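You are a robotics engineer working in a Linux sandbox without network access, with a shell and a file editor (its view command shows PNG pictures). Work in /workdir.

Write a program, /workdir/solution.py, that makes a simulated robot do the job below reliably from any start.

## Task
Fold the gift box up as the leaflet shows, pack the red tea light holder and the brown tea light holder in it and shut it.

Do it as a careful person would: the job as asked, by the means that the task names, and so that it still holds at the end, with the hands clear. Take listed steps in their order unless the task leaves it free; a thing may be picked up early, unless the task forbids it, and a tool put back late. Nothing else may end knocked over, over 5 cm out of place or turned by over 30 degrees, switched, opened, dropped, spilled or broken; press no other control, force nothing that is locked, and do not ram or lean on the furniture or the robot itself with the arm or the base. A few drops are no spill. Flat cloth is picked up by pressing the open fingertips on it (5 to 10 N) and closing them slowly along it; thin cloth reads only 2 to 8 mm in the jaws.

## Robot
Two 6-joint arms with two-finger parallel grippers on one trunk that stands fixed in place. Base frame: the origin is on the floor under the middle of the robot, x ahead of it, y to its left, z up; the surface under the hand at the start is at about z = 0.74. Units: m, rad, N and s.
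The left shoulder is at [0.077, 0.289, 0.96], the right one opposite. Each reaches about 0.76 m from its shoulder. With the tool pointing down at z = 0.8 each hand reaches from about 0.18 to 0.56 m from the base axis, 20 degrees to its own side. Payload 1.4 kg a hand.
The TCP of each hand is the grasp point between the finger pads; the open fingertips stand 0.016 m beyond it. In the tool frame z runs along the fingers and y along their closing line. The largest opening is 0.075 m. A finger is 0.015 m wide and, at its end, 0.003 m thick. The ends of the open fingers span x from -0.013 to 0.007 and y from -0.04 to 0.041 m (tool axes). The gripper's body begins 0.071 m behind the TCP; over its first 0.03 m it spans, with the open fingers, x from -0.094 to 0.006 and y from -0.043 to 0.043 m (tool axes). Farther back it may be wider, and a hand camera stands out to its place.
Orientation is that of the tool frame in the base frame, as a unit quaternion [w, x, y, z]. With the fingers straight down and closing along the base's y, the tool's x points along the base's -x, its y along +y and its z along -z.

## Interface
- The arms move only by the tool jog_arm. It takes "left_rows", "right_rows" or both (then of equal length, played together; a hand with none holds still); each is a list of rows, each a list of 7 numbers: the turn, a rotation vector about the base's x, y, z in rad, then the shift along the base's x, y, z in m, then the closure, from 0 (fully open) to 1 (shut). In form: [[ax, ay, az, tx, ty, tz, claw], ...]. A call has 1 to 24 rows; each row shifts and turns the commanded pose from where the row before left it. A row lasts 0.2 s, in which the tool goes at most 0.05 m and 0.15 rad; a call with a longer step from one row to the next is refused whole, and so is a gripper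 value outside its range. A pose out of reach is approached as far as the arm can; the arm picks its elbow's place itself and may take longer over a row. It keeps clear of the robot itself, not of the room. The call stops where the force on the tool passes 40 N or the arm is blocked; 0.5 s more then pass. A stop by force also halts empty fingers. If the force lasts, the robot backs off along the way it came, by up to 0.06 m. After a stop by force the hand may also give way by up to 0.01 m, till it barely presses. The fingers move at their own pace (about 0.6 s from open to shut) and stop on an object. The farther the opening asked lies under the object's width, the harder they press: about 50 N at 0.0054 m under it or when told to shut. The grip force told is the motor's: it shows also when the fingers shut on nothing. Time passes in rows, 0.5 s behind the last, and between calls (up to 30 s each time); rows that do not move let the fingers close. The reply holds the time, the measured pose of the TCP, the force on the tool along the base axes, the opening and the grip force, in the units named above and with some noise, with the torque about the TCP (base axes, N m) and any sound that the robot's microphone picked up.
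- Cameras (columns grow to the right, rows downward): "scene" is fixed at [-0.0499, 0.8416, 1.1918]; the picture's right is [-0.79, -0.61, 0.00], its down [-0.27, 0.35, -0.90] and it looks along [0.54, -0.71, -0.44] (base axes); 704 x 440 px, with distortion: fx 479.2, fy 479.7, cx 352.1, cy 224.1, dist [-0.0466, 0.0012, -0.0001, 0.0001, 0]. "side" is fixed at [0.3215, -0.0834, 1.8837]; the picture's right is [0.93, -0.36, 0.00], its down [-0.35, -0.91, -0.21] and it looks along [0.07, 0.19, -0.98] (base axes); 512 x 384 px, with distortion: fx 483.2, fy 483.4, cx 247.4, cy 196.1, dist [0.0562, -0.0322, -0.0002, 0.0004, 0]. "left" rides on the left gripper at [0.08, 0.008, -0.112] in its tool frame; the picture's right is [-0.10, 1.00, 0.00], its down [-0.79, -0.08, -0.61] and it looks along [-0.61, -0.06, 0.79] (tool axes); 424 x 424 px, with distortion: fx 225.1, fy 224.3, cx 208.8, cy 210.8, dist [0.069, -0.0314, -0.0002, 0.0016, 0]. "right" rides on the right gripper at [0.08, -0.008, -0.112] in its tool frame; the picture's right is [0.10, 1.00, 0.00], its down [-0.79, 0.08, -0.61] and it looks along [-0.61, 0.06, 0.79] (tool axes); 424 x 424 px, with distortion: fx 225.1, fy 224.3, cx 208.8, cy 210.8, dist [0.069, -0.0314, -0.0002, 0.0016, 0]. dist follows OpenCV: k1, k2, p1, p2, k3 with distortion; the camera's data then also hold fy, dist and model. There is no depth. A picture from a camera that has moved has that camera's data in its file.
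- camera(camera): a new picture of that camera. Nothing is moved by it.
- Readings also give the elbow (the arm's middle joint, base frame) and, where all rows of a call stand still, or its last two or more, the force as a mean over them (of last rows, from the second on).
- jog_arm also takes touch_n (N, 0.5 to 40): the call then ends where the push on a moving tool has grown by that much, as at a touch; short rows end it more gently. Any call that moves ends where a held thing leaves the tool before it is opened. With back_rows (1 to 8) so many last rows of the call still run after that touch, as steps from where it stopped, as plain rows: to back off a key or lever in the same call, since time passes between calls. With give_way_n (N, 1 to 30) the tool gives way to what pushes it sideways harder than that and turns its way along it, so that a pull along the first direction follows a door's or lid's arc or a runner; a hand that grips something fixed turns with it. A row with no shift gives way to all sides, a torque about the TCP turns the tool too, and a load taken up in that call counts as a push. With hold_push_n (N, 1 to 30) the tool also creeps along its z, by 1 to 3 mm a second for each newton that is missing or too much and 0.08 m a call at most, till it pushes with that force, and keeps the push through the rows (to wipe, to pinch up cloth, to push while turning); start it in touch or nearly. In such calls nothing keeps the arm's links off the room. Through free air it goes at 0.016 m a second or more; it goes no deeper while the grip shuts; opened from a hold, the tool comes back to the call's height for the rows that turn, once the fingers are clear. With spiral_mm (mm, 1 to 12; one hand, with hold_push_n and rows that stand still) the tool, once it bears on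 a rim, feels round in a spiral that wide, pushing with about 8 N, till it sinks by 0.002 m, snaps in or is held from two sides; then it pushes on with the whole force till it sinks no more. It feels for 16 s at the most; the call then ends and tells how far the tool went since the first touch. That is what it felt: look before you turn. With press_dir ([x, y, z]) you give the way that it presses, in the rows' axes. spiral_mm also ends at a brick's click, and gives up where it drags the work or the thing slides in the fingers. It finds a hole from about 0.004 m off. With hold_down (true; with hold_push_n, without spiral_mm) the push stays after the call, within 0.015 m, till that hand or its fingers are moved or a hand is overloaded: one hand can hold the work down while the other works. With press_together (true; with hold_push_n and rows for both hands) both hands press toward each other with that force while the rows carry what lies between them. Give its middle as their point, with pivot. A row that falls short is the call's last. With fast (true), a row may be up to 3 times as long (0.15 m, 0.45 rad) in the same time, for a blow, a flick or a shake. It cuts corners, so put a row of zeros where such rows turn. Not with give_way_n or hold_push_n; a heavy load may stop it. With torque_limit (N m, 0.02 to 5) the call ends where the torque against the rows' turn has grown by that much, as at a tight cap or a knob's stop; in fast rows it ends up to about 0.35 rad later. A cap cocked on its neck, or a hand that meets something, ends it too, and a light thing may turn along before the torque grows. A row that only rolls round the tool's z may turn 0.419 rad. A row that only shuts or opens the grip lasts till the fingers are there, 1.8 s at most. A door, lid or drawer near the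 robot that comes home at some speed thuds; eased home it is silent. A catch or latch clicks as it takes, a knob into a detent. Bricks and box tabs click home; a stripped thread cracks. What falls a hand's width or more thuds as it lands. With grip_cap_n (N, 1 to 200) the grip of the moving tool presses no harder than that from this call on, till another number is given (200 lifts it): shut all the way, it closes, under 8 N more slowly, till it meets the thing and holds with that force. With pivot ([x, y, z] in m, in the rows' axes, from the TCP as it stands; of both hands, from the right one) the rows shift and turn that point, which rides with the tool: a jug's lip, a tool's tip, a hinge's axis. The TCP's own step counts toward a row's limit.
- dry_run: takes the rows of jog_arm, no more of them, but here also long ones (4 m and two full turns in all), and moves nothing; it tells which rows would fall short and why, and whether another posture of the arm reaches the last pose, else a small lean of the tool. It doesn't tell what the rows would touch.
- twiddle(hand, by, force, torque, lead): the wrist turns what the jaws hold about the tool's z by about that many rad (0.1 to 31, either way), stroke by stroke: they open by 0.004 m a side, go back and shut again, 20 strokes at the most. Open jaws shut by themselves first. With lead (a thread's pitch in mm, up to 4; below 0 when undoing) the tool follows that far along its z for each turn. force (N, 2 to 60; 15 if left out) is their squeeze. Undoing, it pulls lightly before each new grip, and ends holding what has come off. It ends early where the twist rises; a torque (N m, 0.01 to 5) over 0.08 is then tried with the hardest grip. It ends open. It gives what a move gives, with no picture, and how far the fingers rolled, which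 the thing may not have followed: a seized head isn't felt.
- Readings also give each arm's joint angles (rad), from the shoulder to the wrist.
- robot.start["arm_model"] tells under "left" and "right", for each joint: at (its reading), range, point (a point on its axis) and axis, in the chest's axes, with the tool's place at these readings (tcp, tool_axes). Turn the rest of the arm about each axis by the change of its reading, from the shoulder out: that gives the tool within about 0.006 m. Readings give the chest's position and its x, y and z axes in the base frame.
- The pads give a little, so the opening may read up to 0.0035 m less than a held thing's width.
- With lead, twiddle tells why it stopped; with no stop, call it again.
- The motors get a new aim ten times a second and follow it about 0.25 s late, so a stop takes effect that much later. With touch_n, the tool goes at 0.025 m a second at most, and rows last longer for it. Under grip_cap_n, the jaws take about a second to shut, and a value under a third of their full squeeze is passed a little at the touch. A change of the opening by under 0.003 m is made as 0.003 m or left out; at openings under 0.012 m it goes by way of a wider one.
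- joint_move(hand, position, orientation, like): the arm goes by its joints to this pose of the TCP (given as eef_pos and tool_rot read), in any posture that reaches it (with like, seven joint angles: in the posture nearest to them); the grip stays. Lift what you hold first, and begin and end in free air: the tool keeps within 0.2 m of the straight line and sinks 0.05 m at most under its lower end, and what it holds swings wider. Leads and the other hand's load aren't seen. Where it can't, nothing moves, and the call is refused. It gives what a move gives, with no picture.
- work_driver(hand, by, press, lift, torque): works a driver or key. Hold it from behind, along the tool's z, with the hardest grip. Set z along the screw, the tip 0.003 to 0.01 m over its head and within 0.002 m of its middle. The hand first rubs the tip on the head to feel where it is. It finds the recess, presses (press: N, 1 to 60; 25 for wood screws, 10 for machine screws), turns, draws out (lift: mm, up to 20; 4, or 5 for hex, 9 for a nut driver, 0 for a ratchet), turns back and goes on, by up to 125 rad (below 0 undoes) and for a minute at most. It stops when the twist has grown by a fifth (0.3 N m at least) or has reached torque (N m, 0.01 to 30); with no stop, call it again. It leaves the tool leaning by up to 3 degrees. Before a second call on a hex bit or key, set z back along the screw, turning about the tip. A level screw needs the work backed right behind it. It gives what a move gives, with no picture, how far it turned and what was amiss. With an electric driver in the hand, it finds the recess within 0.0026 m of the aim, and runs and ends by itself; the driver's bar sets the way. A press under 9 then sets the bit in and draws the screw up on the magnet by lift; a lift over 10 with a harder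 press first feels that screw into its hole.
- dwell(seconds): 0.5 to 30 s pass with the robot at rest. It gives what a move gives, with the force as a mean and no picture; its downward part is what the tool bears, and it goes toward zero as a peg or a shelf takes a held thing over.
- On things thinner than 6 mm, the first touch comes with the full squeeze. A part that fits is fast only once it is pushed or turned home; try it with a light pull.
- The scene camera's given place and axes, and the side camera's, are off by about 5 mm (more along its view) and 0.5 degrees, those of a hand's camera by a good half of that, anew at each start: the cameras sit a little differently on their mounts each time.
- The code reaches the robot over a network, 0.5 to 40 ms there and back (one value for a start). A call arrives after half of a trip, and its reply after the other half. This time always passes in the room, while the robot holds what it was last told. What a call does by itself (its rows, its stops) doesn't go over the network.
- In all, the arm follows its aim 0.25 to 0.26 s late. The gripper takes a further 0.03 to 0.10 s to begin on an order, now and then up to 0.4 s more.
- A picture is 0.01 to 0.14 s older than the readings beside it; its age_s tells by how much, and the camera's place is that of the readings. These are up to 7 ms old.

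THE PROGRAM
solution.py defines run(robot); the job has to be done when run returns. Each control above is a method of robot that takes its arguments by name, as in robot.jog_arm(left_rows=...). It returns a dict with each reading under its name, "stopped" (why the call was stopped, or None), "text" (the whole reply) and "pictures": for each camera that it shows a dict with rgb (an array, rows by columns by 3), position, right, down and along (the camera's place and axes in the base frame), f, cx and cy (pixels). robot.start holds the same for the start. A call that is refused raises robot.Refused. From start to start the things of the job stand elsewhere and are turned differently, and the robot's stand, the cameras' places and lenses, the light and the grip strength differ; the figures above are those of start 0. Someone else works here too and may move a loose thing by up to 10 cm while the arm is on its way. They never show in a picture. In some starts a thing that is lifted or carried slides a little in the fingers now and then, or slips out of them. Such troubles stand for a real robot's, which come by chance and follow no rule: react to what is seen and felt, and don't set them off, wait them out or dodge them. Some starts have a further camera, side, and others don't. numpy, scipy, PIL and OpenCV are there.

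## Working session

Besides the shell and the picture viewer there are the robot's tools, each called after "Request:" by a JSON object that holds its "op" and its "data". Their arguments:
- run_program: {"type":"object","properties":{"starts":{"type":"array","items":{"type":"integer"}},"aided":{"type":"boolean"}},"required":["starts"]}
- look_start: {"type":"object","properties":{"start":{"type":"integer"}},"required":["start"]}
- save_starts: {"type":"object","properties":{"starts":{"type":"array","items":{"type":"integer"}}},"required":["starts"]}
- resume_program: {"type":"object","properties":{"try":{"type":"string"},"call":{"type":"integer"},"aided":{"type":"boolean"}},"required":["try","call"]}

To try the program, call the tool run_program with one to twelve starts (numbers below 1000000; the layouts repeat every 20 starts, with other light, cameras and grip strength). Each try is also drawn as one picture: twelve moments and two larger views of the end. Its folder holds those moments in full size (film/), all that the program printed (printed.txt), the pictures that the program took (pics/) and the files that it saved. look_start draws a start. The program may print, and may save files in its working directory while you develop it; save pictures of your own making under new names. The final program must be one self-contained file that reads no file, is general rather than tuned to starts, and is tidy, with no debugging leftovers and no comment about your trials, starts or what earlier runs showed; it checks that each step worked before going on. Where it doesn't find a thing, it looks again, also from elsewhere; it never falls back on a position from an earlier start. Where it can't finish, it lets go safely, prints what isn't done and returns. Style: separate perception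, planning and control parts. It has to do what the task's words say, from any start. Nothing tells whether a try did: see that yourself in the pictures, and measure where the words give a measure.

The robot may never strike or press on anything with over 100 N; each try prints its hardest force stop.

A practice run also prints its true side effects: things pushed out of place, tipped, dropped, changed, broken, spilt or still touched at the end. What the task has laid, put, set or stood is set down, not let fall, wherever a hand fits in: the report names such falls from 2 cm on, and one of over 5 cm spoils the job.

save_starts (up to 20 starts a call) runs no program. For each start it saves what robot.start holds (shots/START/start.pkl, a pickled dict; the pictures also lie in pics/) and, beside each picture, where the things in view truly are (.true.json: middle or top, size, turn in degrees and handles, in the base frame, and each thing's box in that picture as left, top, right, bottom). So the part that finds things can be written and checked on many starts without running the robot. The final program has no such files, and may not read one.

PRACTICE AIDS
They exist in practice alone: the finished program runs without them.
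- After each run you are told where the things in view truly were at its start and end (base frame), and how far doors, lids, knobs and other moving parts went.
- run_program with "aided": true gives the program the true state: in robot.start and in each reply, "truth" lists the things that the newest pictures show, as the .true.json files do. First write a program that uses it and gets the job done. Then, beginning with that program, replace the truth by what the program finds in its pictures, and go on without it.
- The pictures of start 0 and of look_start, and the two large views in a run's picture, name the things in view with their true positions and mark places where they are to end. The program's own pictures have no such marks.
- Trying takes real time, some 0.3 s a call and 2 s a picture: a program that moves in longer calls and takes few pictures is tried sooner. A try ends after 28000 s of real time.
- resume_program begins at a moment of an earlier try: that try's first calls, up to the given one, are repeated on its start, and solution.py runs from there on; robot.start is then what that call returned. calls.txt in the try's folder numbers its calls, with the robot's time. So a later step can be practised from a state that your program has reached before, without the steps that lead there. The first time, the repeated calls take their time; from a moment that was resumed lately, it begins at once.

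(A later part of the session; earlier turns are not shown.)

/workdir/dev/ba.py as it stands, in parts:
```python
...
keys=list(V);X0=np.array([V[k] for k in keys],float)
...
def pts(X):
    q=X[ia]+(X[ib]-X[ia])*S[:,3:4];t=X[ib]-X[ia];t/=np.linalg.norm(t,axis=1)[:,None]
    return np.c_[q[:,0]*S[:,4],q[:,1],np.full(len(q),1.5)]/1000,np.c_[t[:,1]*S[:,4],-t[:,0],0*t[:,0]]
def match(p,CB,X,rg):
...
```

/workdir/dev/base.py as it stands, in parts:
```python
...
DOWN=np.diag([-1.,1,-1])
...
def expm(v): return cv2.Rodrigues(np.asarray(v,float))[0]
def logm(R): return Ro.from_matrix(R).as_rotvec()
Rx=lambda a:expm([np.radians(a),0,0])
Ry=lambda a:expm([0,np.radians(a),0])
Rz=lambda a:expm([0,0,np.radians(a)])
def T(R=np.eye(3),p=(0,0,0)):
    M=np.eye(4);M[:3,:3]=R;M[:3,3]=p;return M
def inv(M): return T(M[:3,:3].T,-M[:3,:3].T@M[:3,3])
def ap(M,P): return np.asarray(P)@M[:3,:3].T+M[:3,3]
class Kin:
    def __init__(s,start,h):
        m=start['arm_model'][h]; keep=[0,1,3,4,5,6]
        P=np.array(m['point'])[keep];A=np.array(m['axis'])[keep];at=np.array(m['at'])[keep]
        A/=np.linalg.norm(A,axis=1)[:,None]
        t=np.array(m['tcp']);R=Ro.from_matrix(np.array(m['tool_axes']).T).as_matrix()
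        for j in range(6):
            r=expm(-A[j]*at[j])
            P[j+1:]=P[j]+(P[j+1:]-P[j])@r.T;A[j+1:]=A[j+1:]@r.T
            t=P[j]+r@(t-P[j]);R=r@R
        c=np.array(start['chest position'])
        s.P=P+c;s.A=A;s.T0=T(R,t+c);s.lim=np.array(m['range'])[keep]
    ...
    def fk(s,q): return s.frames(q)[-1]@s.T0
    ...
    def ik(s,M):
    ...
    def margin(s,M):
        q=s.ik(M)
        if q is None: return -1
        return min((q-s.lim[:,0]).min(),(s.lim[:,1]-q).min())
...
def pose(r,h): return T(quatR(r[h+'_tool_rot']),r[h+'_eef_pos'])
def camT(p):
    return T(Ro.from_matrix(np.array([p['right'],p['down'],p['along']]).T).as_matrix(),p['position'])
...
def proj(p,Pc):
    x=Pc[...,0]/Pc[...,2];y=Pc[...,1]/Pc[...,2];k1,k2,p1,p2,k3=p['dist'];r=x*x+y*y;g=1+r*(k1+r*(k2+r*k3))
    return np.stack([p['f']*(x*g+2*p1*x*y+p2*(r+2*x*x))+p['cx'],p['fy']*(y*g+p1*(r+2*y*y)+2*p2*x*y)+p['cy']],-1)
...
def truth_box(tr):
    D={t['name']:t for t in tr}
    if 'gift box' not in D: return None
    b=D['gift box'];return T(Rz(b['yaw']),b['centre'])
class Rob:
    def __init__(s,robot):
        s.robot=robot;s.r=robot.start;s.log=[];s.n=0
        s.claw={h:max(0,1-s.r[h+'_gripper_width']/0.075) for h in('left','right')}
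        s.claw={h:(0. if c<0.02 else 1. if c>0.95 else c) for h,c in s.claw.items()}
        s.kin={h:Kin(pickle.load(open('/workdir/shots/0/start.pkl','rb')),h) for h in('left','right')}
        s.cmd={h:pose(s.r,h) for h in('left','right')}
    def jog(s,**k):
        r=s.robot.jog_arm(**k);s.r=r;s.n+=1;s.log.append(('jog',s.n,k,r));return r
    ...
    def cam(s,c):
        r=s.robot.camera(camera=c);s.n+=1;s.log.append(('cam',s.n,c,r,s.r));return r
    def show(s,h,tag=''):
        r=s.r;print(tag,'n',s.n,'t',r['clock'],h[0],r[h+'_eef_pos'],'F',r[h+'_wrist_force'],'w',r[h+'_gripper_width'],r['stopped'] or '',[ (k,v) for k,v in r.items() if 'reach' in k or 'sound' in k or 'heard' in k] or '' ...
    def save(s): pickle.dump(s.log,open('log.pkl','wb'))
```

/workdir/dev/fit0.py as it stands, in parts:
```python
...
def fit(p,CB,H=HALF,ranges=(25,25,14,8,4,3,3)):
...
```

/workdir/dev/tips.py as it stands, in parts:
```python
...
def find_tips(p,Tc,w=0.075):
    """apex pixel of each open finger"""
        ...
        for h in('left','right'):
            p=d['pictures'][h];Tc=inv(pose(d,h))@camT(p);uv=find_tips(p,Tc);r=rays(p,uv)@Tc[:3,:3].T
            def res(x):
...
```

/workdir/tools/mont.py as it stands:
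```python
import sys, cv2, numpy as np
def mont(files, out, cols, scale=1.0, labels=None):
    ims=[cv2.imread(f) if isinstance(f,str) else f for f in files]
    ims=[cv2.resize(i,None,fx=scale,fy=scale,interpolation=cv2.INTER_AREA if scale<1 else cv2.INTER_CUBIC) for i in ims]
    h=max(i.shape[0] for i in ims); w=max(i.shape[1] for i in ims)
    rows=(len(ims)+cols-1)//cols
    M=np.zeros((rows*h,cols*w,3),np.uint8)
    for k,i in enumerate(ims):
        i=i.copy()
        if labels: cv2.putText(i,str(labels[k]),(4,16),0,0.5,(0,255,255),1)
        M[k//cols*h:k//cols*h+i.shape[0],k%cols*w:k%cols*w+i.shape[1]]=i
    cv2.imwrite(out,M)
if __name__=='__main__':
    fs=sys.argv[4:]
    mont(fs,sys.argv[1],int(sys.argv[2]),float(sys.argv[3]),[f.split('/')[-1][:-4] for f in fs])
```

```bash
cd /workdir
cat > dev/exp.py <<'E'
from base import *
import ba, fit0
from tips import find_tips
from scipy.optimize import least_squares
XB=ba.X0.copy()
for k,v in {'a':(0,-183.3),'b':(31,-183.4),'c':(33,-186.3),'d':(65,-186.3),'e':(67,-183.4),'f':(81.1,-183.2),'g':(84.2,-130),'h':(90.5,-139.1),'i':(122.6,-139),'j':(132.7,-119),'k':(132.7,-78.3),'k2':(134.6,-78.3),'l2':(134.7,78.3),'l':(132.8,78.3),'m':(132.9,113.3),'n':(122.8,133.4),'o':(89,133.3),'p':(91.9,137.7),'q':(103.4,147.3),'r':(113.5,161.9),'s':(122.4,179.4),'t':(122.4,260.1),'u':(82.5,276),'v':(77.7,282.9),'w':(65.9,322.2),'x':(0,322.2),'s1':(88.6,-80),'s2':(89,-128),'s3':(88.3,81),'s4':(88.4,129),'s5':(31,-75.8),'s6':(66,-75.7)}.items():
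    XB[ba.keys.index(k)]=(v[0]*.998,(v[1]+.6)*.996)
SHORT={'left side':'L','right side':'R','left front ear':'LF','right front ear':'RF','left back ear':'LB','right back ear':'RB','front wall':'F','wall top':'T','inner wall':'I','back wall':'B','lid':'D','left lid wing':'LW','right lid wing':'RW','lid flap':'P'}
def angles(tr): return {SHORT[t['name'][9:]]:t['now'] for t in tr if t['name'][9:] in SHORT}
TIP=np.array([0,0,.016])
class Exp(Rob):
    def __init__(s,robot):
        super().__init__(robot);s.B=truth_box(robot.start['truth']);s.off={h:np.zeros(6) for h in s.kin};s.E={h:np.eye(4) for h in s.kin};s.mount={h:np.zeros(3) for h in s.kin};s.obs={h:[] for h in s.kin}
        s.out=open('out.txt','w');s.A={}
    def p(s,*a): print(*a,file=s.out,flush=True)
    def true(s,h): return s.E[h]@s.kin[h].fk(s.kin[h].ik(pose(s.r,h))+s.off[h])
    def toread(s,h,M):
        q=s.kin[h].ik(inv(s.E[h])@M)
        return s.kin[h].fk(q-s.off[h])
    def look(s,h,tips=False,wide=False):
        p=s.cam(h)['pictures'][h];Tc=inv(pose(s.r,h))@camT(p)
        if tips:
            uv=find_tips(p,Tc);P=np.array([[.0054,-.0385,.016],[.0054,.0385,.016]])
            o=least_squares(lambda x:(proj(p,ap(inv(T(p=x)@Tc),P))-uv).ravel(),np.zeros(3));s.mount[h]=o.x;s.p('mount',h,o.x*1000,abs(o.fun).max())
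        Tc=T(p=s.mount[h])@Tc;CB0=CB=inv(s.true(h)@Tc)@s.B
        if wide: CB=fit0.fit(p,CB)[0]
        for rg in(6,4,3,2.5):
            idx,tg,n,low=ba.match(p,CB,XB,rg);P=ba.pts(XB)[0][idx]
            def res(x):
                M=T(expm(x[:3]),x[3:])@CB;D=M@inv(CB0)
                return np.r_[((proj(p,ap(M,P))-tg)*n).sum(1),logm(D[:3,:3])*(5 if wide else 40),D[:3,3]*50]
            o=least_squares(res,np.zeros(6),loss='cauchy',f_scale=rg/6);CB=T(expm(o.x[:3]),o.x[3:])@CB
        Mt=s.B@inv(CB)@inv(Tc);old=s.true(h);q=s.kin[h].ik(pose(s.r,h));s.obs[h].append((q,Mt))
        def r2(x):
            out=[]
            for q,M in s.obs[h]:
                F=s.kin[h].fk(q+x);out+=list((F[:3,3]-M[:3,3])/.002)+list(logm(F[:3,:3]@M[:3,:3].T)/.006)
            return np.r_[out,x/.04]
        s.off[h]=least_squares(r2,s.off[h]).x;s.E[h]=Mt@inv(s.kin[h].fk(q+s.off[h]))
        s.p('look',h,len(idx),np.median(abs(o.fun)).round(2),'jump',((Mt[:3,3]-old[:3,3])*1000).round(1))
    def tip(s,h): return ap(inv(s.B)@s.true(h),TIP)*1000
    def M(s,p,R): 
        R=s.B[:3,:3]@R;return T(R,ap(s.B,np.array(p)/1000)-R@TIP)
    def path(s,P,claw=None,**k):
        """P: {hand:[(tip mm in box frame, R in box frame),...]} one row each, from the commanded pose"""
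        rows={}
        for h,L in P.items():
            rr=[]
            for w in L:
                if len(w)>2:s.claw[h]=w[2]
                M=s.toread(h,s.M(*w[:2]));rr+=s.rows(s.cmd[h],M,s.claw[h],.03,.13);s.cmd[h]=M
            rows[h]=rr
        n=max(map(len,rows.values()))
        for h in rows: rows[h]+=[[0.]*6+[s.claw[h]]]*(n-len(rows[h]))
        for i in range(0,n,24):
            r=s.jog(**{h+'_rows':v[i:i+24] for h,v in rows.items()},**k)
            if r['stopped'] or any('reach' in k for k in r):
                s.p('STOP',r['stopped'],[v for k,v in r.items() if 'reach' in k])
                for h in rows:s.cmd[h]=pose(r,h)
                break
        return r
    def to(s,h,p,R,claw=None,**k):
        if claw is not None:s.claw[h]=claw
        return s.path({h:[(p,R)]},**k)
    def st(s,h,tag='',cam=None):
        tr=s.cam(cam)['truth'] if cam else s.r['truth']
        A=angles(tr);s.A.update(A);b=[t for t in tr if t['name']=='gift box']
        std={'stopped','text','clock','truth','pictures','chest position','chest axes'}
        ex={k:v for k,v in s.r.items() if k not in std and not k.startswith(('left_','right_')) and 'joints allow' not in k}
        s.p(tag,'n',s.n,h[0],s.tip(h).round(1),'F',(s.B[:3,:3].T@s.r[h+'_wrist_force']).round(1),'w',round(s.r[h+'_gripper_width']*1000),' '.join(f'{k}{v:.0f}' for k,v in A.items() if abs(v)>.6),(b[0]['centre'],b[0]['yaw'],b[0]['tilt']) if b else '',ex or '')
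E
cat > solution.py <<'E'
import sys; sys.path.insert(0,'/workdir/dev')
from exp import *
def run(robot):
    b=Exp(robot);L,R='left','right'
    b.to(R,(0,-60,150),Rz(0)@DOWN);b.look(R,tips=True,wide=True)
    b.to(R,(20,-60,70),Rz(20)@Rx(20)@DOWN,claw=1);b.look(R,wide=True)
    Rr=Rz(90)@Ry(-25)@DOWN
    b.to(R,(20,-40,40),Rr);b.look(R,wide=True)
    b.to(R,(20,-40,-10),Rr);b.st(R,'hold','side')
    b.to(L,(0,150,150),DOWN);b.look(L,tips=True,wide=True)
    Rl=Rz(-90)@Rx(12)@DOWN
    b.to(L,(-120,60,80),Rl,claw=1);b.look(L,wide=True)
    b.to(L,(-145,30,20),Rl);b.look(L);b.st(L)
    for z in(4,0,-3,-5): b.to(L,(-145,30,z),Rl);b.st(L,'down')
    b.look(L)
    for x in(-139,-135,-132,-129): b.to(L,(x,30,-2),Rl);b.st(L,'in')
    b.look(L)
    for a in(3,6,10,15,20,30,45,60,75,90,105,120):
        r=42;b.to(L,(-86.5-r*np.cos(np.radians(a)),30,-2+r*np.sin(np.radians(a))),Rl);b.st(L,f'a{a}','left' if a in(10,30,60,90,120) else None)
    b.to(L,(-130,30,40),Rl);b.st(L,'back','left')
    b.to(L,(-130,30,100),Rl);b.st(L,'up','side');b.cam('scene')
    robot.dwell(seconds=10);b.n+=1;b.st(L,'10s','side')
    b.save()
E
```

```text
(no output)
```

Request:
{"op": "run_program", "data": {"starts": [19], "aided": true}}

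```text
start 19: the program ran to its end; ended at 40 s after 48 calls; force stops 0; side effects: none; picture: runs/005_start19/film.png
truly, at the start (base frame, m): gift box middle [0.346, 0.027, 0.741], turned 5.0 degrees; tea light holder middle [0.383, -0.224, 0.749], turned 58.0 degrees; gift box inside top [0.346, 0.028, 0.743], turned 5.0 degrees; tea light holder middle [0.497, -0.266, 0.749], turned 178.0 degrees; gift box left side middle [0.236, 0.018, 0.741], turned to 0.0 degrees (shut 90.0, open 0.0); gift box left back ear middle [0.228, 0.122, 0.741], turned to 0.0 degrees (shut 90.0, open 0.0); gift box left front ear middle [0.245, -0.089, 0.741], turned to -0.0 degrees (shut 90.0, open 0.0); gift box back wall middle [0.338, 0.132, 0.741], turned to -0.0 degrees (shut 90.0, open 0.0); gift box front wall middle [0.355, -0.079, 0.741], turned to -0.0 degrees (shut 90.0, open 0.0); gift box wall top middle [0.357, -0.106, 0.741], turned to -0.0 degrees (shut 90.0, open 0.0); gift box inner wall middle [0.359, -0.133, 0.741], turned to 0.0 degrees (shut 90.0, open 0.0); maple band middle [0.275, -0.343, 0.746], turned -90.0 degrees; mill head middle [0.385, -0.343, 0.759], turned -90.0 degrees; gift box right side middle [0.456, 0.036, 0.741], turned to 0.0 degrees (shut 90.0, open 0.0); gift box left lid wing middle [0.229, 0.227, 0.741], turned to 0.0 degrees (shut 90.0, open 0.0); gift box right back ear middle [0.448, 0.14, 0.741], turned to 0.0 degrees (shut 90.0, open 0.0)
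truly, at the end (base frame, m): gift box middle [0.346, 0.027, 0.741], turned 5.0 degrees; tea light holder middle [0.383, -0.224, 0.749], turned 58.0 degrees; gift box inside top [0.346, 0.028, 0.743], turned 5.0 degrees; tea light holder middle [0.497, -0.266, 0.749], turned 178.0 degrees; gift box left side middle [0.236, 0.018, 0.741], turned to 0.0 degrees (shut 90.0, open 0.0); gift box left back ear middle [0.228, 0.122, 0.741], turned to 0.0 degrees (shut 90.0, open 0.0); gift box left front ear middle [0.245, -0.089, 0.741], turned to -0.0 degrees (shut 90.0, open 0.0); gift box back wall middle [0.338, 0.132, 0.741], turned to -0.0 degrees (shut 90.0, open 0.0); gift box wall top middle [0.357, -0.106, 0.741], turned to -0.0 degrees (shut 90.0, open 0.0); gift box inner wall middle [0.359, -0.133, 0.741], turned to 0.0 degrees (shut 90.0, open 0.0); gift box front wall middle [0.355, -0.079, 0.741], turned to -0.0 degrees (shut 90.0, open 0.0); gift box left lid wing middle [0.229, 0.227, 0.741], turned to 0.0 degrees (shut 90.0, open 0.0); gift box right front ear middle [0.465, -0.072, 0.741], turned to -0.0 degrees (shut 90.0, open 0.0); gift box lid middle [0.329, 0.232, 0.741], turned to 0.0 degrees (shut 90.0, open 0.0); gift box right side middle [0.456, 0.036, 0.741], turned to 0.0 degrees (shut 90.0, open 0.0); gift box right back ear middle [0.448, 0.14, 0.741], turned to 0.0 degrees (shut 90.0, open 0.0)
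truly, parts that move: gift box left side turns from 90 (shut) to 0 (open) degrees: 0 at the start, 0 to 0 on the way, 0 at the end; gift box left back ear turns from 90 (shut) to 0 (open) degrees: 0 at the start, 0 to 0 on the way, 0 at the end; gift box left front ear turns from 90 (shut) to 0 (open) degrees: -0 at the start, -0 to -0 on the way, -0 at the end; gift box back wall turns from 90 (shut) to 0 (open) degrees: -0 at the start, -0 to -0 on the way, -0 at the end; gift box front wall turns from 90 (shut) to 0 (open) degrees: -0 at the start, -0 to -0 on the way, -0 at the end; gift box wall top turns from 90 (shut) to 0 (open) degrees: -0 at the start, -0 to -0 on the way, -0 at the end; gift box inner wall turns from 90 (shut) to 0 (open) degrees: 0 at the start, 0 to 0 on the way, 0 at the end; gift box right side turns from 90 (shut) to 0 (open) degrees: 0 at the start, 0 to 0 on the way, 0 at the end
```

```bash
cd /workdir; d=$(ls -d runs/* | tail -1); cat $d/out.txt; python3 tools/mont.py view/a.png 4 .9 $(ls $d/pics/*left.png | tail -8)
```

```text
STOP None ['row 7 (row 7: the arm would meet the other arm; short by 0.016 m and 0.0 rad)']
mount right [  7.1499  -8.1514 -26.6028] 11.247794572025214
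look right 609 0.17 jump [  4.6 -10.9 -20.7]
STOP None ['row 1 (row 1: the arm would meet the other arm; short by 0.024 m and 0.105 rad)']
look right 609 0.18 jump [ 0.4  0.2 -0.3]
STOP None ['row 1 (row 1: the arm would meet the other arm; short by 0.011 m and 0.122 rad)']
look right 610 0.17 jump [ 0.1 -0.1 -0. ]
STOP None ['row 1 (row 1: the arm would meet the other arm; short by 0.014 m and 0.122 rad)']
hold n 8 r [ -18.6 -136.   159. ] F [-1.7 -1.1 -1.2] w 0  ([0.346, 0.027, 0.741], 5.0, 0) {'right hand out of reach, approached as far as the arm can': 'row 1 (row 1: the arm would meet the other arm; short by 0.014 m and 0.122 rad)'}
mount left [-1.1698  4.0868 -1.1865] 0.45519789667747546
look left 662 0.22 jump [-3.2 -3.2  1. ]
look left 401 0.25 jump [-2.5 -3.1 -1.3]
STOP None ["row 2 (row 2: the arm would meet the robot's body; short by 0.009 m and 0.0 rad)"]
look left 288 0.21 jump [ 0.4  0.3 -0.5]
 n 14 l [-134.4   43.1   47.8] F [-0.2  1.5  1.2] w 0  ([0.346, 0.027, 0.741], 5.0, 0) {'left hand out of reach, approached as far as the arm can': "row 2 (row 2: the arm would meet the robot's body; short by 0.009 m and 0.0 rad)"}
STOP None ["row 1 (row 1: the arm would meet the robot's body; short by 0.024 m and 0.0 rad)"]
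down n 15 l [-134.4   43.2   47.8] F [0.4 1.2 1.3] w 0  ([0.346, 0.027, 0.741], 5.0, 0) {'left hand out of reach, approached as far as the arm can': "row 1 (row 1: the arm would meet the robot's body; short by 0.024 m and 0.0 rad)"}
STOP None ["row 1 (row 1: the arm would meet the robot's body; short by 0.026 m and 0.0 rad)"]
down n 16 l [-134.4   43.1   47.8] F [0.5 0.7 2.3] w 0  ([0.346, 0.027, 0.741], 5.0, 0) {'left hand out of reach, approached as far as the arm can': "row 1 (row 1: the arm would meet the robot's body; short by 0.026 m and 0.0 rad)"}
STOP None ["row 1 (row 1: the arm would meet the robot's body; short by 0.027 m and 0.0 rad)"]
down n 17 l [-134.4   43.1   47.8] F [-0.3  1.3  0.1] w 0  ([0.346, 0.027, 0.741], 5.0, 0) {'left hand out of reach, approached as far as the arm can': "row 1 (row 1: the arm would meet the robot's body; short by 0.027 m and 0.0 rad)"}
STOP None ["row 1 (row 1: the arm would meet the robot's body; short by 0.028 m and 0.0 rad)"]
down n 18 l [-134.4   43.1   47.8] F [-0.4  1.2  0.6] w 0  ([0.346, 0.027, 0.741], 5.0, 0) {'left hand out of reach, approached as far as the arm can': "row 1 (row 1: the arm would meet the robot's body; short by 0.028 m and 0.0 rad)"}
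look left 278 0.23 jump [ 0.  -0.  -0.2]
STOP None ["row 1 (row 1: the arm would meet the robot's body; short by 0.027 m and 0.0 rad)"]
in n 20 l [-134.4   43.1   47.6] F [-0.4  0.7  1.2] w 0  ([0.346, 0.027, 0.741], 5.0, 0) {'left hand out of reach, approached as far as the arm can': "row 1 (row 1: the arm would meet the robot's body; short by 0.027 m and 0.0 rad)"}
STOP None ["row 1 (row 1: the arm would meet the robot's body; short by 0.026 m and 0.0 rad)"]
in n 21 l [-134.4   43.1   47.6] F [0.4 1.3 1.6] w 0  ([0.346, 0.027, 0.741], 5.0, 0) {'left hand out of reach, approached as far as the arm can': "row 1 (row 1: the arm would meet the robot's body; short by 0.026 m and 0.0 rad)"}
STOP None ["row 1 (row 1: the arm would meet the robot's body; short by 0.026 m and 0.0 rad)"]
in n 22 l [-134.4   43.1   47.5] F [0.3 1.1 0.8] w 0  ([0.346, 0.027, 0.741], 5.0, 0) {'left hand out of reach, approached as far as the arm can': "row 1 (row 1: the arm would meet the robot's body; short by 0.026 m and 0.0 rad)"}
STOP None ["row 1 (row 1: the arm would meet the robot's body; short by 0.026 m and 0.0 rad)"]
in n 23 l [-134.4   43.1   47.5] F [0.1 1.4 0.5] w 0  ([0.346, 0.027, 0.741], 5.0, 0) {'left hand out of reach, approached as far as the arm can': "row 1 (row 1: the arm would meet the robot's body; short by 0.026 m and 0.0 rad)"}
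look left 282 0.22 jump [-0.1  0.   0.1]
STOP None ["row 1 (row 1: the arm would meet the robot's body; short by 0.025 m and 0.0 rad)"]
a3 n 25 l [-134.6   43.1   47.6] F [-0.3  1.4  0.3] w 0  ([0.346, 0.027, 0.741], 5.0, 0) {'left hand out of reach, approached as far as the arm can': "row 1 (row 1: the arm would meet the robot's body; short by 0.025 m and 0.0 rad)"}
STOP None ["row 1 (row 1: the arm would meet the robot's body; short by 0.024 m and 0.0 rad)"]
a6 n 26 l [-134.6   43.1   47.6] F [-0.4  0.1 -0.1] w 0  ([0.346, 0.027, 0.741], 5.0, 0) {'left hand out of reach, approached as far as the arm can': "row 1 (row 1: the arm would meet the robot's body; short by 0.024 m and 0.0 rad)"}
STOP None ["row 1 (row 1: the arm would meet the robot's body; short by 0.023 m and 0.0 rad)"]
a10 n 28 l [-134.6   43.1   47.6] F [0.2 0.7 1. ] w 0  ([0.346, 0.027, 0.741], 5.0, 0) {'left hand out of reach, approached as far as the arm can': "row 1 (row 1: the arm would meet the robot's body; short by 0.023 m and 0.0 rad)"}
STOP None ["row 1 (row 1: the arm would meet the robot's body; short by 0.021 m and 0.0 rad)"]
a15 n 29 l [-134.6   43.1   47.6] F [ 0.2  1.3 -0.1] w 0  ([0.346, 0.027, 0.741], 5.0, 0) {'left hand out of reach, approached as far as the arm can': "row 1 (row 1: the arm would meet the robot's body; short by 0.021 m and 0.0 rad)"}
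STOP None ["row 1 (row 1: the arm would meet the robot's body; short by 0.02 m and 0.0 rad)"]
a20 n 30 l [-134.6   43.1   47.6] F [-0.3  0.5  0.8] w 0  ([0.346, 0.027, 0.741], 5.0, 0) {'left hand out of reach, approached as far as the arm can': "row 1 (row 1: the arm would meet the robot's body; short by 0.02 m and 0.0 rad)"}
STOP None ["row 1 (row 1: the arm would meet the robot's body; short by 0.016 m and 0.0 rad)"]
a30 n 32 l [-134.1   43.6   46.5] F [0.2 0.3 1.3] w 0  ([0.346, 0.027, 0.741], 5.0, 0) {'left hand out of reach, approached as far as the arm can': "row 1 (row 1: the arm would meet the robot's body; short by 0.016 m and 0.0 rad)"}
a45 n 33 l [-118.2   32.1   26.9] F [-1.5  0.3 -0.3] w 0  ([0.346, 0.027, 0.741], 5.0, 0) 
a60 n 35 l [-109.9   32.    29.9] F [-0.8 -0.3 -0.6] w 0  ([0.346, 0.027, 0.741], 5.0, 0) 
a75 n 36 l [-100.2   32.5   33.6] F [ 0.  -1.  -0.2] w 0  ([0.346, 0.027, 0.741], 5.0, 0) 
a90 n 38 l [-88.   30.8  37.4] F [-3.8  5.1  0. ] w 0  ([0.346, 0.027, 0.741], 5.0, 0) 
a105 n 39 l [-76.1  31.8  38. ] F [-1.5  1.7 -0.3] w 0  ([0.346, 0.027, 0.741], 5.0, 0) 
a120 n 41 l [-66.9  32.7  33.8] F [-3.4  5.4  1.6] w 0  ([0.346, 0.027, 0.741], 5.0, 0) 
back n 43 l [-129.9   30.2   36.9] F [ 1.4 -2.3 -1.2] w 0  ([0.346, 0.027, 0.741], 5.0, 0) 
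up n 45 l [-130.6   32.1   96.1] F [ 0.2  0.6 -1.6] w 0  ([0.346, 0.027, 0.741], 5.0, 0) 
10s n 48 l [-130.6   32.1   96.1] F [ 0.2  0.6 -1.6] w 0  ([0.346, 0.027, 0.741], 5.0, 0) 
```

```bash
cd /workdir; cat > solution.py <<'E'
import sys; sys.path.insert(0,'/workdir/dev')
from exp import *
import time
def run(robot):
    b=Exp(robot);L,R='left','right'
    b.go(R,T(DOWN,[.3,-.5,.95]))
    b.go(L,T(DOWN,[.35,.1,.85]))
    t=time.time()
    for rows in([[0,0,0,-.25,0,0,0]],[[0,0,0,-.02,0,0,0]]*12,[[0,0,0,0,0,-.09,0],[0,0,0,-.25,0,0,0],[0,0,0,.25,0,0,0],[0,0,1.5,0,0,0,0],[0,0,0,-.25,0,0,0]]):
        r=robot.dry_run(left_rows=rows);b.p({k:v for k,v in r.items() if k not in('text','truth')})
    b.p(time.time()-t)
    b.go(L,T(DOWN,[.33,.1,.85]));b.go(R,T(DOWN,[.33,-.15,.85]))
    r=robot.dry_run(left_rows=[[0,0,0,0,-.2,0,0]]);b.p(r['text'])
    r=robot.dry_run(left_rows=[[0,0,0,0,-.1,0,0]],right_rows=[[0,0,0,0,.1,0,0]]);b.p(r['text'])
    r=robot.dry_run(left_rows=[[0,0,0,0,-.01,0,1]]*24);b.p(r['text'])
E
```

```text
(no output)
```

Request:
{"op": "run_program", "data": {"starts": [19]}}

```text
start 19: the program crashed; ended at 0 s after 0 calls; force stops 0; side effects: none; picture: runs/006_start19/film.png
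truly, at the start (base frame, m): gift box middle [0.346, 0.027, 0.741], turned 5.0 degrees; tea light holder middle [0.383, -0.224, 0.749], turned 58.0 degrees; gift box inside top [0.346, 0.028, 0.743], turned 5.0 degrees; tea light holder middle [0.497, -0.266, 0.749], turned 178.0 degrees; gift box left side middle [0.236, 0.018, 0.741], turned to 0.0 degrees (shut 90.0, open 0.0); gift box left back ear middle [0.228, 0.122, 0.741], turned to 0.0 degrees (shut 90.0, open 0.0); gift box left front ear middle [0.245, -0.089, 0.741], turned to -0.0 degrees (shut 90.0, open 0.0); gift box back wall middle [0.338, 0.132, 0.741], turned to -0.0 degrees (shut 90.0, open 0.0); gift box front wall middle [0.355, -0.079, 0.741], turned to -0.0 degrees (shut 90.0, open 0.0); gift box wall top middle [0.357, -0.106, 0.741], turned to -0.0 degrees (shut 90.0, open 0.0); gift box inner wall middle [0.359, -0.133, 0.741], turned to 0.0 degrees (shut 90.0, open 0.0); maple band middle [0.275, -0.343, 0.746], turned -90.0 degrees; mill head middle [0.385, -0.343, 0.759], turned -90.0 degrees; gift box right side middle [0.456, 0.036, 0.741], turned to 0.0 degrees (shut 90.0, open 0.0); gift box left lid wing middle [0.229, 0.227, 0.741], turned to 0.0 degrees (shut 90.0, open 0.0); gift box right back ear middle [0.448, 0.14, 0.741], turned to 0.0 degrees (shut 90.0, open 0.0)
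truly, at the end (base frame, m): gift box middle [0.346, 0.027, 0.741], turned 5.0 degrees; tea light holder middle [0.383, -0.224, 0.749], turned 58.0 degrees; gift box inside top [0.346, 0.028, 0.743], turned 5.0 degrees; tea light holder middle [0.497, -0.266, 0.749], turned 178.0 degrees; gift box left side middle [0.236, 0.018, 0.741], turned to 0.0 degrees (shut 90.0, open 0.0); gift box left back ear middle [0.228, 0.122, 0.741], turned to 0.0 degrees (shut 90.0, open 0.0); gift box left front ear middle [0.245, -0.089, 0.741], turned to -0.0 degrees (shut 90.0, open 0.0); gift box back wall middle [0.338, 0.132, 0.741], turned to -0.0 degrees (shut 90.0, open 0.0); gift box front wall middle [0.355, -0.079, 0.741], turned to -0.0 degrees (shut 90.0, open 0.0); gift box wall top middle [0.357, -0.106, 0.741], turned to -0.0 degrees (shut 90.0, open 0.0); gift box inner wall middle [0.359, -0.133, 0.741], turned to 0.0 degrees (shut 90.0, open 0.0); maple band middle [0.275, -0.343, 0.746], turned -90.0 degrees; mill head middle [0.385, -0.343, 0.759], turned -90.0 degrees; gift box right side middle [0.456, 0.036, 0.741], turned to 0.0 degrees (shut 90.0, open 0.0); gift box left lid wing middle [0.229, 0.227, 0.741], turned to 0.0 degrees (shut 90.0, open 0.0); gift box right back ear middle [0.448, 0.14, 0.741], turned to 0.0 degrees (shut 90.0, open 0.0)
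truly, parts that move: gift box left side turns from 90 (shut) to 0 (open) degrees: 0 at the start, 0 to 0 on the way, 0 at the end; gift box left back ear turns from 90 (shut) to 0 (open) degrees: 0 at the start, 0 to 0 on the way, 0 at the end; gift box left front ear turns from 90 (shut) to 0 (open) degrees: -0 at the start, -0 to -0 on the way, -0 at the end; gift box back wall turns from 90 (shut) to 0 (open) degrees: -0 at the start, -0 to -0 on the way, -0 at the end; gift box front wall turns from 90 (shut) to 0 (open) degrees: -0 at the start, -0 to -0 on the way, -0 at the end; gift box wall top turns from 90 (shut) to 0 (open) degrees: -0 at the start, -0 to -0 on the way, -0 at the end; gift box inner wall turns from 90 (shut) to 0 (open) degrees: 0 at the start, 0 to 0 on the way, 0 at the end; gift box right side turns from 90 (shut) to 0 (open) degrees: 0 at the start, 0 to 0 on the way, 0 at the end
Traceback (most recent call last):
  File "solution.py", line 5, in run
    b=Exp(robot);L,R='left','right'
  File "/workdir/dev/exp.py", line 13, in __init__
    super().__init__(robot);s.B=truth_box(robot.start['truth']);s.off={h:np.zeros(6) for h in s.kin};s.E={h:np.eye(4) for h in s.kin};s.mount={h:np.zeros(3) for h in s.kin};s.obs={h:[] for h in s.kin}
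                                          ~~~~~~~~~~~^^^^^^^^^
KeyError: 'truth'
```

```bash
cd /workdir; d=$(ls -d runs/* | tail -1); cat $d/out.txt
```

```text
cat: runs/006_start19/out.txt: No such file or directory
```

Request:
{"op": "run_program", "data": {"starts": [19], "aided": true}}

```text
start 19: the program ran to its end; ended at 8 s after 10 calls; force stops 0; side effects: none; picture: runs/007_start19/film.png
truly, at the start (base frame, m): gift box middle [0.346, 0.027, 0.741], turned 5.0 degrees; tea light holder middle [0.383, -0.224, 0.749], turned 58.0 degrees; gift box inside top [0.346, 0.028, 0.743], turned 5.0 degrees; tea light holder middle [0.497, -0.266, 0.749], turned 178.0 degrees; gift box left side middle [0.236, 0.018, 0.741], turned to 0.0 degrees (shut 90.0, open 0.0); gift box left back ear middle [0.228, 0.122, 0.741], turned to 0.0 degrees (shut 90.0, open 0.0); gift box left front ear middle [0.245, -0.089, 0.741], turned to -0.0 degrees (shut 90.0, open 0.0); gift box back wall middle [0.338, 0.132, 0.741], turned to -0.0 degrees (shut 90.0, open 0.0); gift box front wall middle [0.355, -0.079, 0.741], turned to -0.0 degrees (shut 90.0, open 0.0); gift box wall top middle [0.357, -0.106, 0.741], turned to -0.0 degrees (shut 90.0, open 0.0); gift box inner wall middle [0.359, -0.133, 0.741], turned to 0.0 degrees (shut 90.0, open 0.0); maple band middle [0.275, -0.343, 0.746], turned -90.0 degrees; mill head middle [0.385, -0.343, 0.759], turned -90.0 degrees; gift box right side middle [0.456, 0.036, 0.741], turned to 0.0 degrees (shut 90.0, open 0.0); gift box left lid wing middle [0.229, 0.227, 0.741], turned to 0.0 degrees (shut 90.0, open 0.0); gift box right back ear middle [0.448, 0.14, 0.741], turned to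 0.0 degrees (shut 90.0, open 0.0)
truly, at the end (base frame, m): gift box middle [0.346, 0.027, 0.741], turned 5.0 degrees; tea light holder middle [0.383, -0.224, 0.749], turned 58.0 degrees; gift box inside top [0.346, 0.028, 0.743], turned 5.0 degrees; tea light holder middle [0.497, -0.266, 0.749], turned 178.0 degrees; gift box back wall middle [0.338, 0.132, 0.741], turned to -0.0 degrees (shut 90.0, open 0.0); gift box inner wall middle [0.359, -0.133, 0.741], turned to 0.0 degrees (shut 90.0, open 0.0); gift box wall top middle [0.357, -0.106, 0.741], turned to -0.0 degrees (shut 90.0, open 0.0); gift box front wall middle [0.355, -0.079, 0.741], turned to -0.0 degrees (shut 90.0, open 0.0); gift box left back ear middle [0.228, 0.122, 0.741], turned to 0.0 degrees (shut 90.0, open 0.0); gift box left front ear middle [0.245, -0.089, 0.741], turned to -0.0 degrees (shut 90.0, open 0.0); gift box left side middle [0.236, 0.018, 0.741], turned to 0.0 degrees (shut 90.0, open 0.0); gift box right back ear middle [0.448, 0.14, 0.741], turned to 0.0 degrees (shut 90.0, open 0.0); gift box lid middle [0.329, 0.232, 0.741], turned to 0.0 degrees (shut 90.0, open 0.0); gift box right side middle [0.456, 0.036, 0.741], turned to 0.0 degrees (shut 90.0, open 0.0); gift box left lid wing middle [0.229, 0.227, 0.741], turned to 0.0 degrees (shut 90.0, open 0.0); gift box right front ear middle [0.465, -0.072, 0.741], turned to -0.0 degrees (shut 90.0, open 0.0)
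truly, parts that move: gift box left side turns from 90 (shut) to 0 (open) degrees: 0 at the start, 0 to 0 on the way, 0 at the end; gift box left back ear turns from 90 (shut) to 0 (open) degrees: 0 at the start, 0 to 0 on the way, 0 at the end; gift box left front ear turns from 90 (shut) to 0 (open) degrees: -0 at the start, -0 to -0 on the way, -0 at the end; gift box back wall turns from 90 (shut) to 0 (open) degrees: -0 at the start, -0 to -0 on the way, -0 at the end; gift box front wall turns from 90 (shut) to 0 (open) degrees: -0 at the start, -0 to -0 on the way, -0 at the end; gift box wall top turns from 90 (shut) to 0 (open) degrees: -0 at the start, -0 to -0 on the way, -0 at the end; gift box inner wall turns from 90 (shut) to 0 (open) degrees: 0 at the start, 0 to 0 on the way, 0 at the end; gift box right side turns from 90 (shut) to 0 (open) degrees: 0 at the start, 0 to 0 on the way, 0 at the end
```

```bash
cd /workdir; d=$(ls -d runs/* | tail -1); cat $d/out.txt
```

```text
{'stopped': None, 'left hand would fall short': "row 1 (row 1: the arm would meet the robot's body; short by 0.071 m and 0.0 rad; no clear posture reaches the last pose from here)", 'pictures': {}}
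{'stopped': None, 'left hand would fall short': "row 10, 11, 12 (row 10: the arm would meet the robot's body; short by 0.02 m and 0.0 rad; no clear posture reaches the last pose from here)", 'pictures': {}}
{'stopped': None, 'left hand would fall short': "row 2, 3, 5 (row 2: the arm would meet the robot's body; short by 0.071 m and 0.0 rad; no clear posture reaches the last pose from here)", 'pictures': {}}
0.27524733543395996
left hand would fall short: row 1 (row 1: the arm would meet the other arm; short by 0.091 m and 0.0 rad; no clear posture reaches the last pose from here; it does with the tool turned by [-0.367, -0.367, 0.0] rad about the base axes)
left hand would fall short: row 1 (row 1: the arm would meet the other arm; short by 0.042 m and 0.0 rad; another posture of the arm reaches the last pose)
right hand would fall short: row 1 (row 1: the arm would meet the other arm; short by 0.041 m and 0.0 rad; no clear posture reaches the last pose from here; it does with the tool turned by [0.0, 0.262, 0.0] rad about the base axes)
left hand would fall short: row 12, 13, 14, 15, 16, 17, 18, 19, 20, 21, 22, 23, 24 (row 12: the arm would meet the other arm; short by 0.01 m and 0.0 rad; no clear posture reaches the last pose from here)
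```

```bash
cd /workdir; cat > solution.py <<'E'
import sys; sys.path.insert(0,'/workdir/dev')
from exp import *
import time,re
def run(robot):
    b=Exp(robot);L,R='left','right';rng=np.random.default_rng(0);D=[]
    b.go(R,T(DOWN,[.3,-.5,.95]))
    def rR(s): 
        a=rng.uniform(0,2*np.pi);t=rng.uniform(0,45)
        return expm(np.radians(t)*np.array([np.cos(a),np.sin(a),0]))@Rz(rng.uniform(-130,130)-s*40)@DOWN
    def row(M0,M1,c): return [float(x) for x in list(logm(M1[:3,:3]@M0[:3,:3].T))+list(M1[:3,3]-M0[:3,3])+[c]]
    def probe(M1,M2,c):
        if min(b.kin[L].margin(T(M1[:3,:3],M1[:3,3]+(M2[:3,3]-M1[:3,3])*k)) for k in(0,.3,.6))<.05: return 0
        r=robot.dry_run(left_rows=[row(pose(b.r,L),M1,c),row(M1,M2,c)]);t=r.get('left hand would fall short','')
        m=re.search(r"\(row 2: the arm would meet ([^;]*); short by ([\d.]+) m and 0.0 ",t)
        if m:
            d=M2[:3,3]-M1[:3,3];d/=np.linalg.norm(d);D.append((m[1],c,T(M2[:3,:3],M2[:3,3]-d*float(m[2])),d,pose(b.r,R),b.r['right_gripper_width']));return 1
        return 0
    for c in(1,0):
        b.go(L,T(DOWN,[.33,.25,.86]),claw=c);k=0
        while k<120:
            Rr=rR(1);p=np.array([.36,rng.uniform(-.05,.3),rng.uniform(.755,.87)]);k+=probe(T(Rr,p),T(Rr,p-[.28,0,0]),c)
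    for c in(1,1,1,1,1,1,1,1,1,1,0,0,0,0):
        while 1:
            M=T(rR(-1),[rng.uniform(.27,.36),rng.uniform(-.12,0),.80])
            if b.kin[R].margin(M)>.15:break
        b.go(L,T(DOWN,[.33,.33,.86]),claw=c);b.go(R,T(DOWN,[.33,-.15,.88]),claw=c);b.go(R,M);k=0
        for i in range(400):
            Rr=rR(1);p=M[:3,3]+[rng.uniform(-.08,.12),-.03,rng.uniform(-.04,.06)];k+=probe(T(Rr,p+[0,.33,0]),T(Rr,p),c)
            if k>=40:break
    pickle.dump(D,open('/workdir/dev/coll.pkl','wb'));print(len(D))
E
```

```text
(no output)
```

Request:
{"op": "run_program", "data": {"starts": [19], "aided": true}}

```text
start 19: the program ran to its end; ended at 140 s after 988 calls; force stops 0; side effects: none; picture: runs/008_start19/film.png
truly, at the start (base frame, m): gift box middle [0.346, 0.027, 0.741], turned 5.0 degrees; tea light holder middle [0.383, -0.224, 0.749], turned 58.0 degrees; gift box inside top [0.346, 0.028, 0.743], turned 5.0 degrees; tea light holder middle [0.497, -0.266, 0.749], turned 178.0 degrees; gift box left side middle [0.236, 0.018, 0.741], turned to 0.0 degrees (shut 90.0, open 0.0); gift box left back ear middle [0.228, 0.122, 0.741], turned to 0.0 degrees (shut 90.0, open 0.0); gift box left front ear middle [0.245, -0.089, 0.741], turned to -0.0 degrees (shut 90.0, open 0.0); gift box back wall middle [0.338, 0.132, 0.741], turned to -0.0 degrees (shut 90.0, open 0.0); gift box front wall middle [0.355, -0.079, 0.741], turned to -0.0 degrees (shut 90.0, open 0.0); gift box wall top middle [0.357, -0.106, 0.741], turned to -0.0 degrees (shut 90.0, open 0.0); gift box inner wall middle [0.359, -0.133, 0.741], turned to 0.0 degrees (shut 90.0, open 0.0); maple band middle [0.275, -0.343, 0.746], turned -90.0 degrees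; mill head middle [0.385, -0.343, 0.759], turned -90.0 degrees; gift box right side middle [0.456, 0.036, 0.741], turned to 0.0 degrees (shut 90.0, open 0.0); gift box left lid wing middle [0.229, 0.227, 0.741], turned to 0.0 degrees (shut 90.0, open 0.0); gift box right back ear middle [0.448, 0.14, 0.741], turned to 0.0 degrees (shut 90.0, open 0.0)
truly, at the end (base frame, m): gift box middle [0.346, 0.027, 0.741], turned 5.0 degrees; tea light holder middle [0.383, -0.224, 0.749], turned 58.0 degrees; gift box inside top [0.346, 0.028, 0.743], turned 5.0 degrees; tea light holder middle [0.497, -0.266, 0.749], turned 178.0 degrees; gift box wall top middle [0.357, -0.106, 0.741], turned to -0.0 degrees (shut 90.0, open 0.0); gift box front wall middle [0.355, -0.079, 0.741], turned to -0.0 degrees (shut 90.0, open 0.0); gift box inner wall middle [0.359, -0.133, 0.741], turned to 0.0 degrees (shut 90.0, open 0.0); gift box left front ear middle [0.245, -0.089, 0.741], turned to -0.0 degrees (shut 90.0, open 0.0); gift box lid flap middle [0.322, 0.328, 0.741], turned to 0.0 degrees (shut 90.0, open 0.0); gift box left side middle [0.236, 0.018, 0.741], turned to 0.0 degrees (shut 90.0, open 0.0); gift box lid middle [0.329, 0.232, 0.741], turned to 0.0 degrees (shut 90.0, open 0.0); gift box right front ear middle [0.465, -0.072, 0.741], turned to -0.0 degrees (shut 90.0, open 0.0); gift box right lid wing middle [0.429, 0.243, 0.741], turned to 0.0 degrees (shut 90.0, open 0.0); pyramid post middle [0.34, 0.492, 0.8], turned -90.0 degrees; gift box left lid wing middle [0.229, 0.227, 0.741], turned to 0.0 degrees (shut 90.0, open 0.0); gift box right side middle [0.456, 0.036, 0.741], turned to 0.0 degrees (shut 90.0, open 0.0)
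truly, parts that move: gift box left side turns from 90 (shut) to 0 (open) degrees: 0 at the start, 0 to 0 on the way, 0 at the end; gift box left back ear turns from 90 (shut) to 0 (open) degrees: 0 at the start, 0 to 0 on the way, 0 at the end; gift box left front ear turns from 90 (shut) to 0 (open) degrees: -0 at the start, -0 to -0 on the way, -0 at the end; gift box back wall turns from 90 (shut) to 0 (open) degrees: -0 at the start, -0 to -0 on the way, -0 at the end; gift box front wall turns from 90 (shut) to 0 (open) degrees: -0 at the start, -0 to -0 on the way, -0 at the end; gift box wall top turns from 90 (shut) to 0 (open) degrees: -0 at the start, -0 to -0 on the way, -0 at the end; gift box inner wall turns from 90 (shut) to 0 (open) degrees: 0 at the start, 0 to 0 on the way, 0 at the end; gift box right side turns from 90 (shut) to 0 (open) degrees: 0 at the start, 0 to 0 on the way, 0 at the end
800
```

```bash
cd /workdir/dev; cat > collfit.py <<'E'
from base import *
from scipy.optimize import least_squares
D=pickle.load(open('coll.pkl','rb'));st=pickle.load(open('/workdir/shots/0/start.pkl','rb'));KL,KR=Kin(st,'left'),Kin(st,'right')
from collections import Counter;print(Counter((d[0],d[1]) for d in D))
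# link, x,y,z,r (mm), mirrored y?, moves with finger?
S0=[(6,0,1,10,6,1,1),(6,-5,3,-10,12,1,1),(6,-8,8,-35,16,1,1),(6,-30,8,-38,16,1,1),(6,-5,12,-58,16,1,1),(6,-45,12,-58,16,1,1),(6,-80,12,-62,14,1,1),
 (6,-10,28,-85,18,1,0),(6,-78,28,-85,18,1,0),(6,-44,28,-85,20,1,0),(6,-44,0,-120,33,0,0),(6,-44,0,-165,35,0,0),(6,85,0,-115,20,0,0),(6,30,0,-125,10,0,0),(6,-85,0,-105,15,0,0),
 (4,-45,0,0,35,0,0),(4,-40,0,-35,35,0,0),(4,0,0,-74,38,0,0),(3,0,0,-60,35,0,0),(3,0,0,-120,35,0,0)]
S0=np.array(S0,float)
def frames(K,M):
    q=K.ik(M);F=K.frames(q);W0=np.array([K.P[5][0],K.P[4][1],K.P[4][2]])
    return {6:M,4:F[3]@T(p=W0),3:F[2]@T(p=K.P[3])}
ok=[d for d in D if KL.margin(d[2])>0];D=ok
FL=np.array([[frames(KL,d[2])[int(l)] for l in S0[:,0]] for d in D]);FR=np.array([[frames(KR,d[4])[int(l)] for l in S0[:,0]] for d in D])
wl=np.array([37.5*(1-d[1]) for d in D]);wr=np.array([d[5]*500 for d in D]);body=np.array(['body' in d[0] for d in D])
def cen(F,X,w):
    out=[]
    for sg in(1,-1):
        P=np.repeat(X[None,:,:3],len(F),0).copy();P[...,1]=sg*(P[...,1]*S0[:,5]+w[:,None]*S0[:,6])
        out.append(np.einsum('nsij,nsj->nsi',F[...,:3,:3],P)+F[...,:3,3]*1000)
    return np.concatenate(out,1),np.r_[X[:,3],X[:,3]]
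def dist(x):
    X=S0[:,1:5]+x[4:].reshape(-1,4);a,r=cen(FL,X,wl);b,_=cen(FR[~body],X,wr[~body]);d=np.zeros(len(D))
    dd=np.linalg.norm(a[~body][:,:,None]-b[:,None],axis=3)-r[:,None]-r;d[~body]=dd.reshape(len(dd),-1).min(1)-x[0]
    p=a[body];e=np.stack([p[...,0]-x[1],np.maximum(x[2]-p[...,2],p[...,2]-x[3])],-1);d[body]=(np.linalg.norm(np.maximum(e,0),axis=2)+np.minimum(e.max(2),0)-r).min(1)-x[0]
    return d
x0=np.r_[5,125,810,870,np.zeros(4*len(S0))]
o=least_squares(lambda x:np.r_[dist(x),x[4:]*.25,(x[:4]-x0[:4])*.05],x0,loss='soft_l1',f_scale=2,max_nfev=40);d=dist(o.x)
print(o.x[:4],d[body].std(),d[~body].std(),np.percentile(d,[1,5,50,95,99]));S=S0.copy();S[:,1:5]+=o.x[4:].reshape(-1,4);print(S.round(0).astype(int).tolist())
E
time python3 collfit.py
```

```text
Counter({('the other arm', 1): 400, ('the other arm', 0): 160, ("the robot's body", 1): 120, ("the robot's body", 0): 120})
[-16.4072 168.1828 783.6408 876.8233] 4.582352339875994 5.092447796639266 [-9.2584 -6.1304 -0.0853  8.5854 16.2398]
[[6, 6, 0, 9, 17, 1, 1], [6, 1, 13, -5, 9, 1, 1], [6, 5, 4, -35, 18, 1, 1], [6, -36, 15, -30, 15, 1, 1], [6, 7, 25, -54, 13, 1, 1], [6, -45, 26, -57, 14, 1, 1], [6, -93, 22, -61, 16, 1, 1], [6, -3, 46, -92, 12, 1, 0], [6, -91, 43, -84, 13, 1, 0], [6, -46, 34, -111, 14, 1, 0], [6, -42, 0, -158, 37, 0, 0], [6, -46, 0, -170, 39, 0, 0], [6, 88, 0, -128, 22, 0, 0], [6, 23, 0, -130, 18, 0, 0], [6, -99, 0, -114, 13, 0, 0], [4, -71, 0, -7, 42, 0, 0], [4, -17, 0, -51, 50, 0, 0], [4, 0, 0, -91, 57, 0, 0], [3, 16, 0, -64, 36, 0, 0], [3, -5, 0, -129, 38, 0, 0]]
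real	1m32.668s
user	1m25.402s
sys	0m10.882s
```

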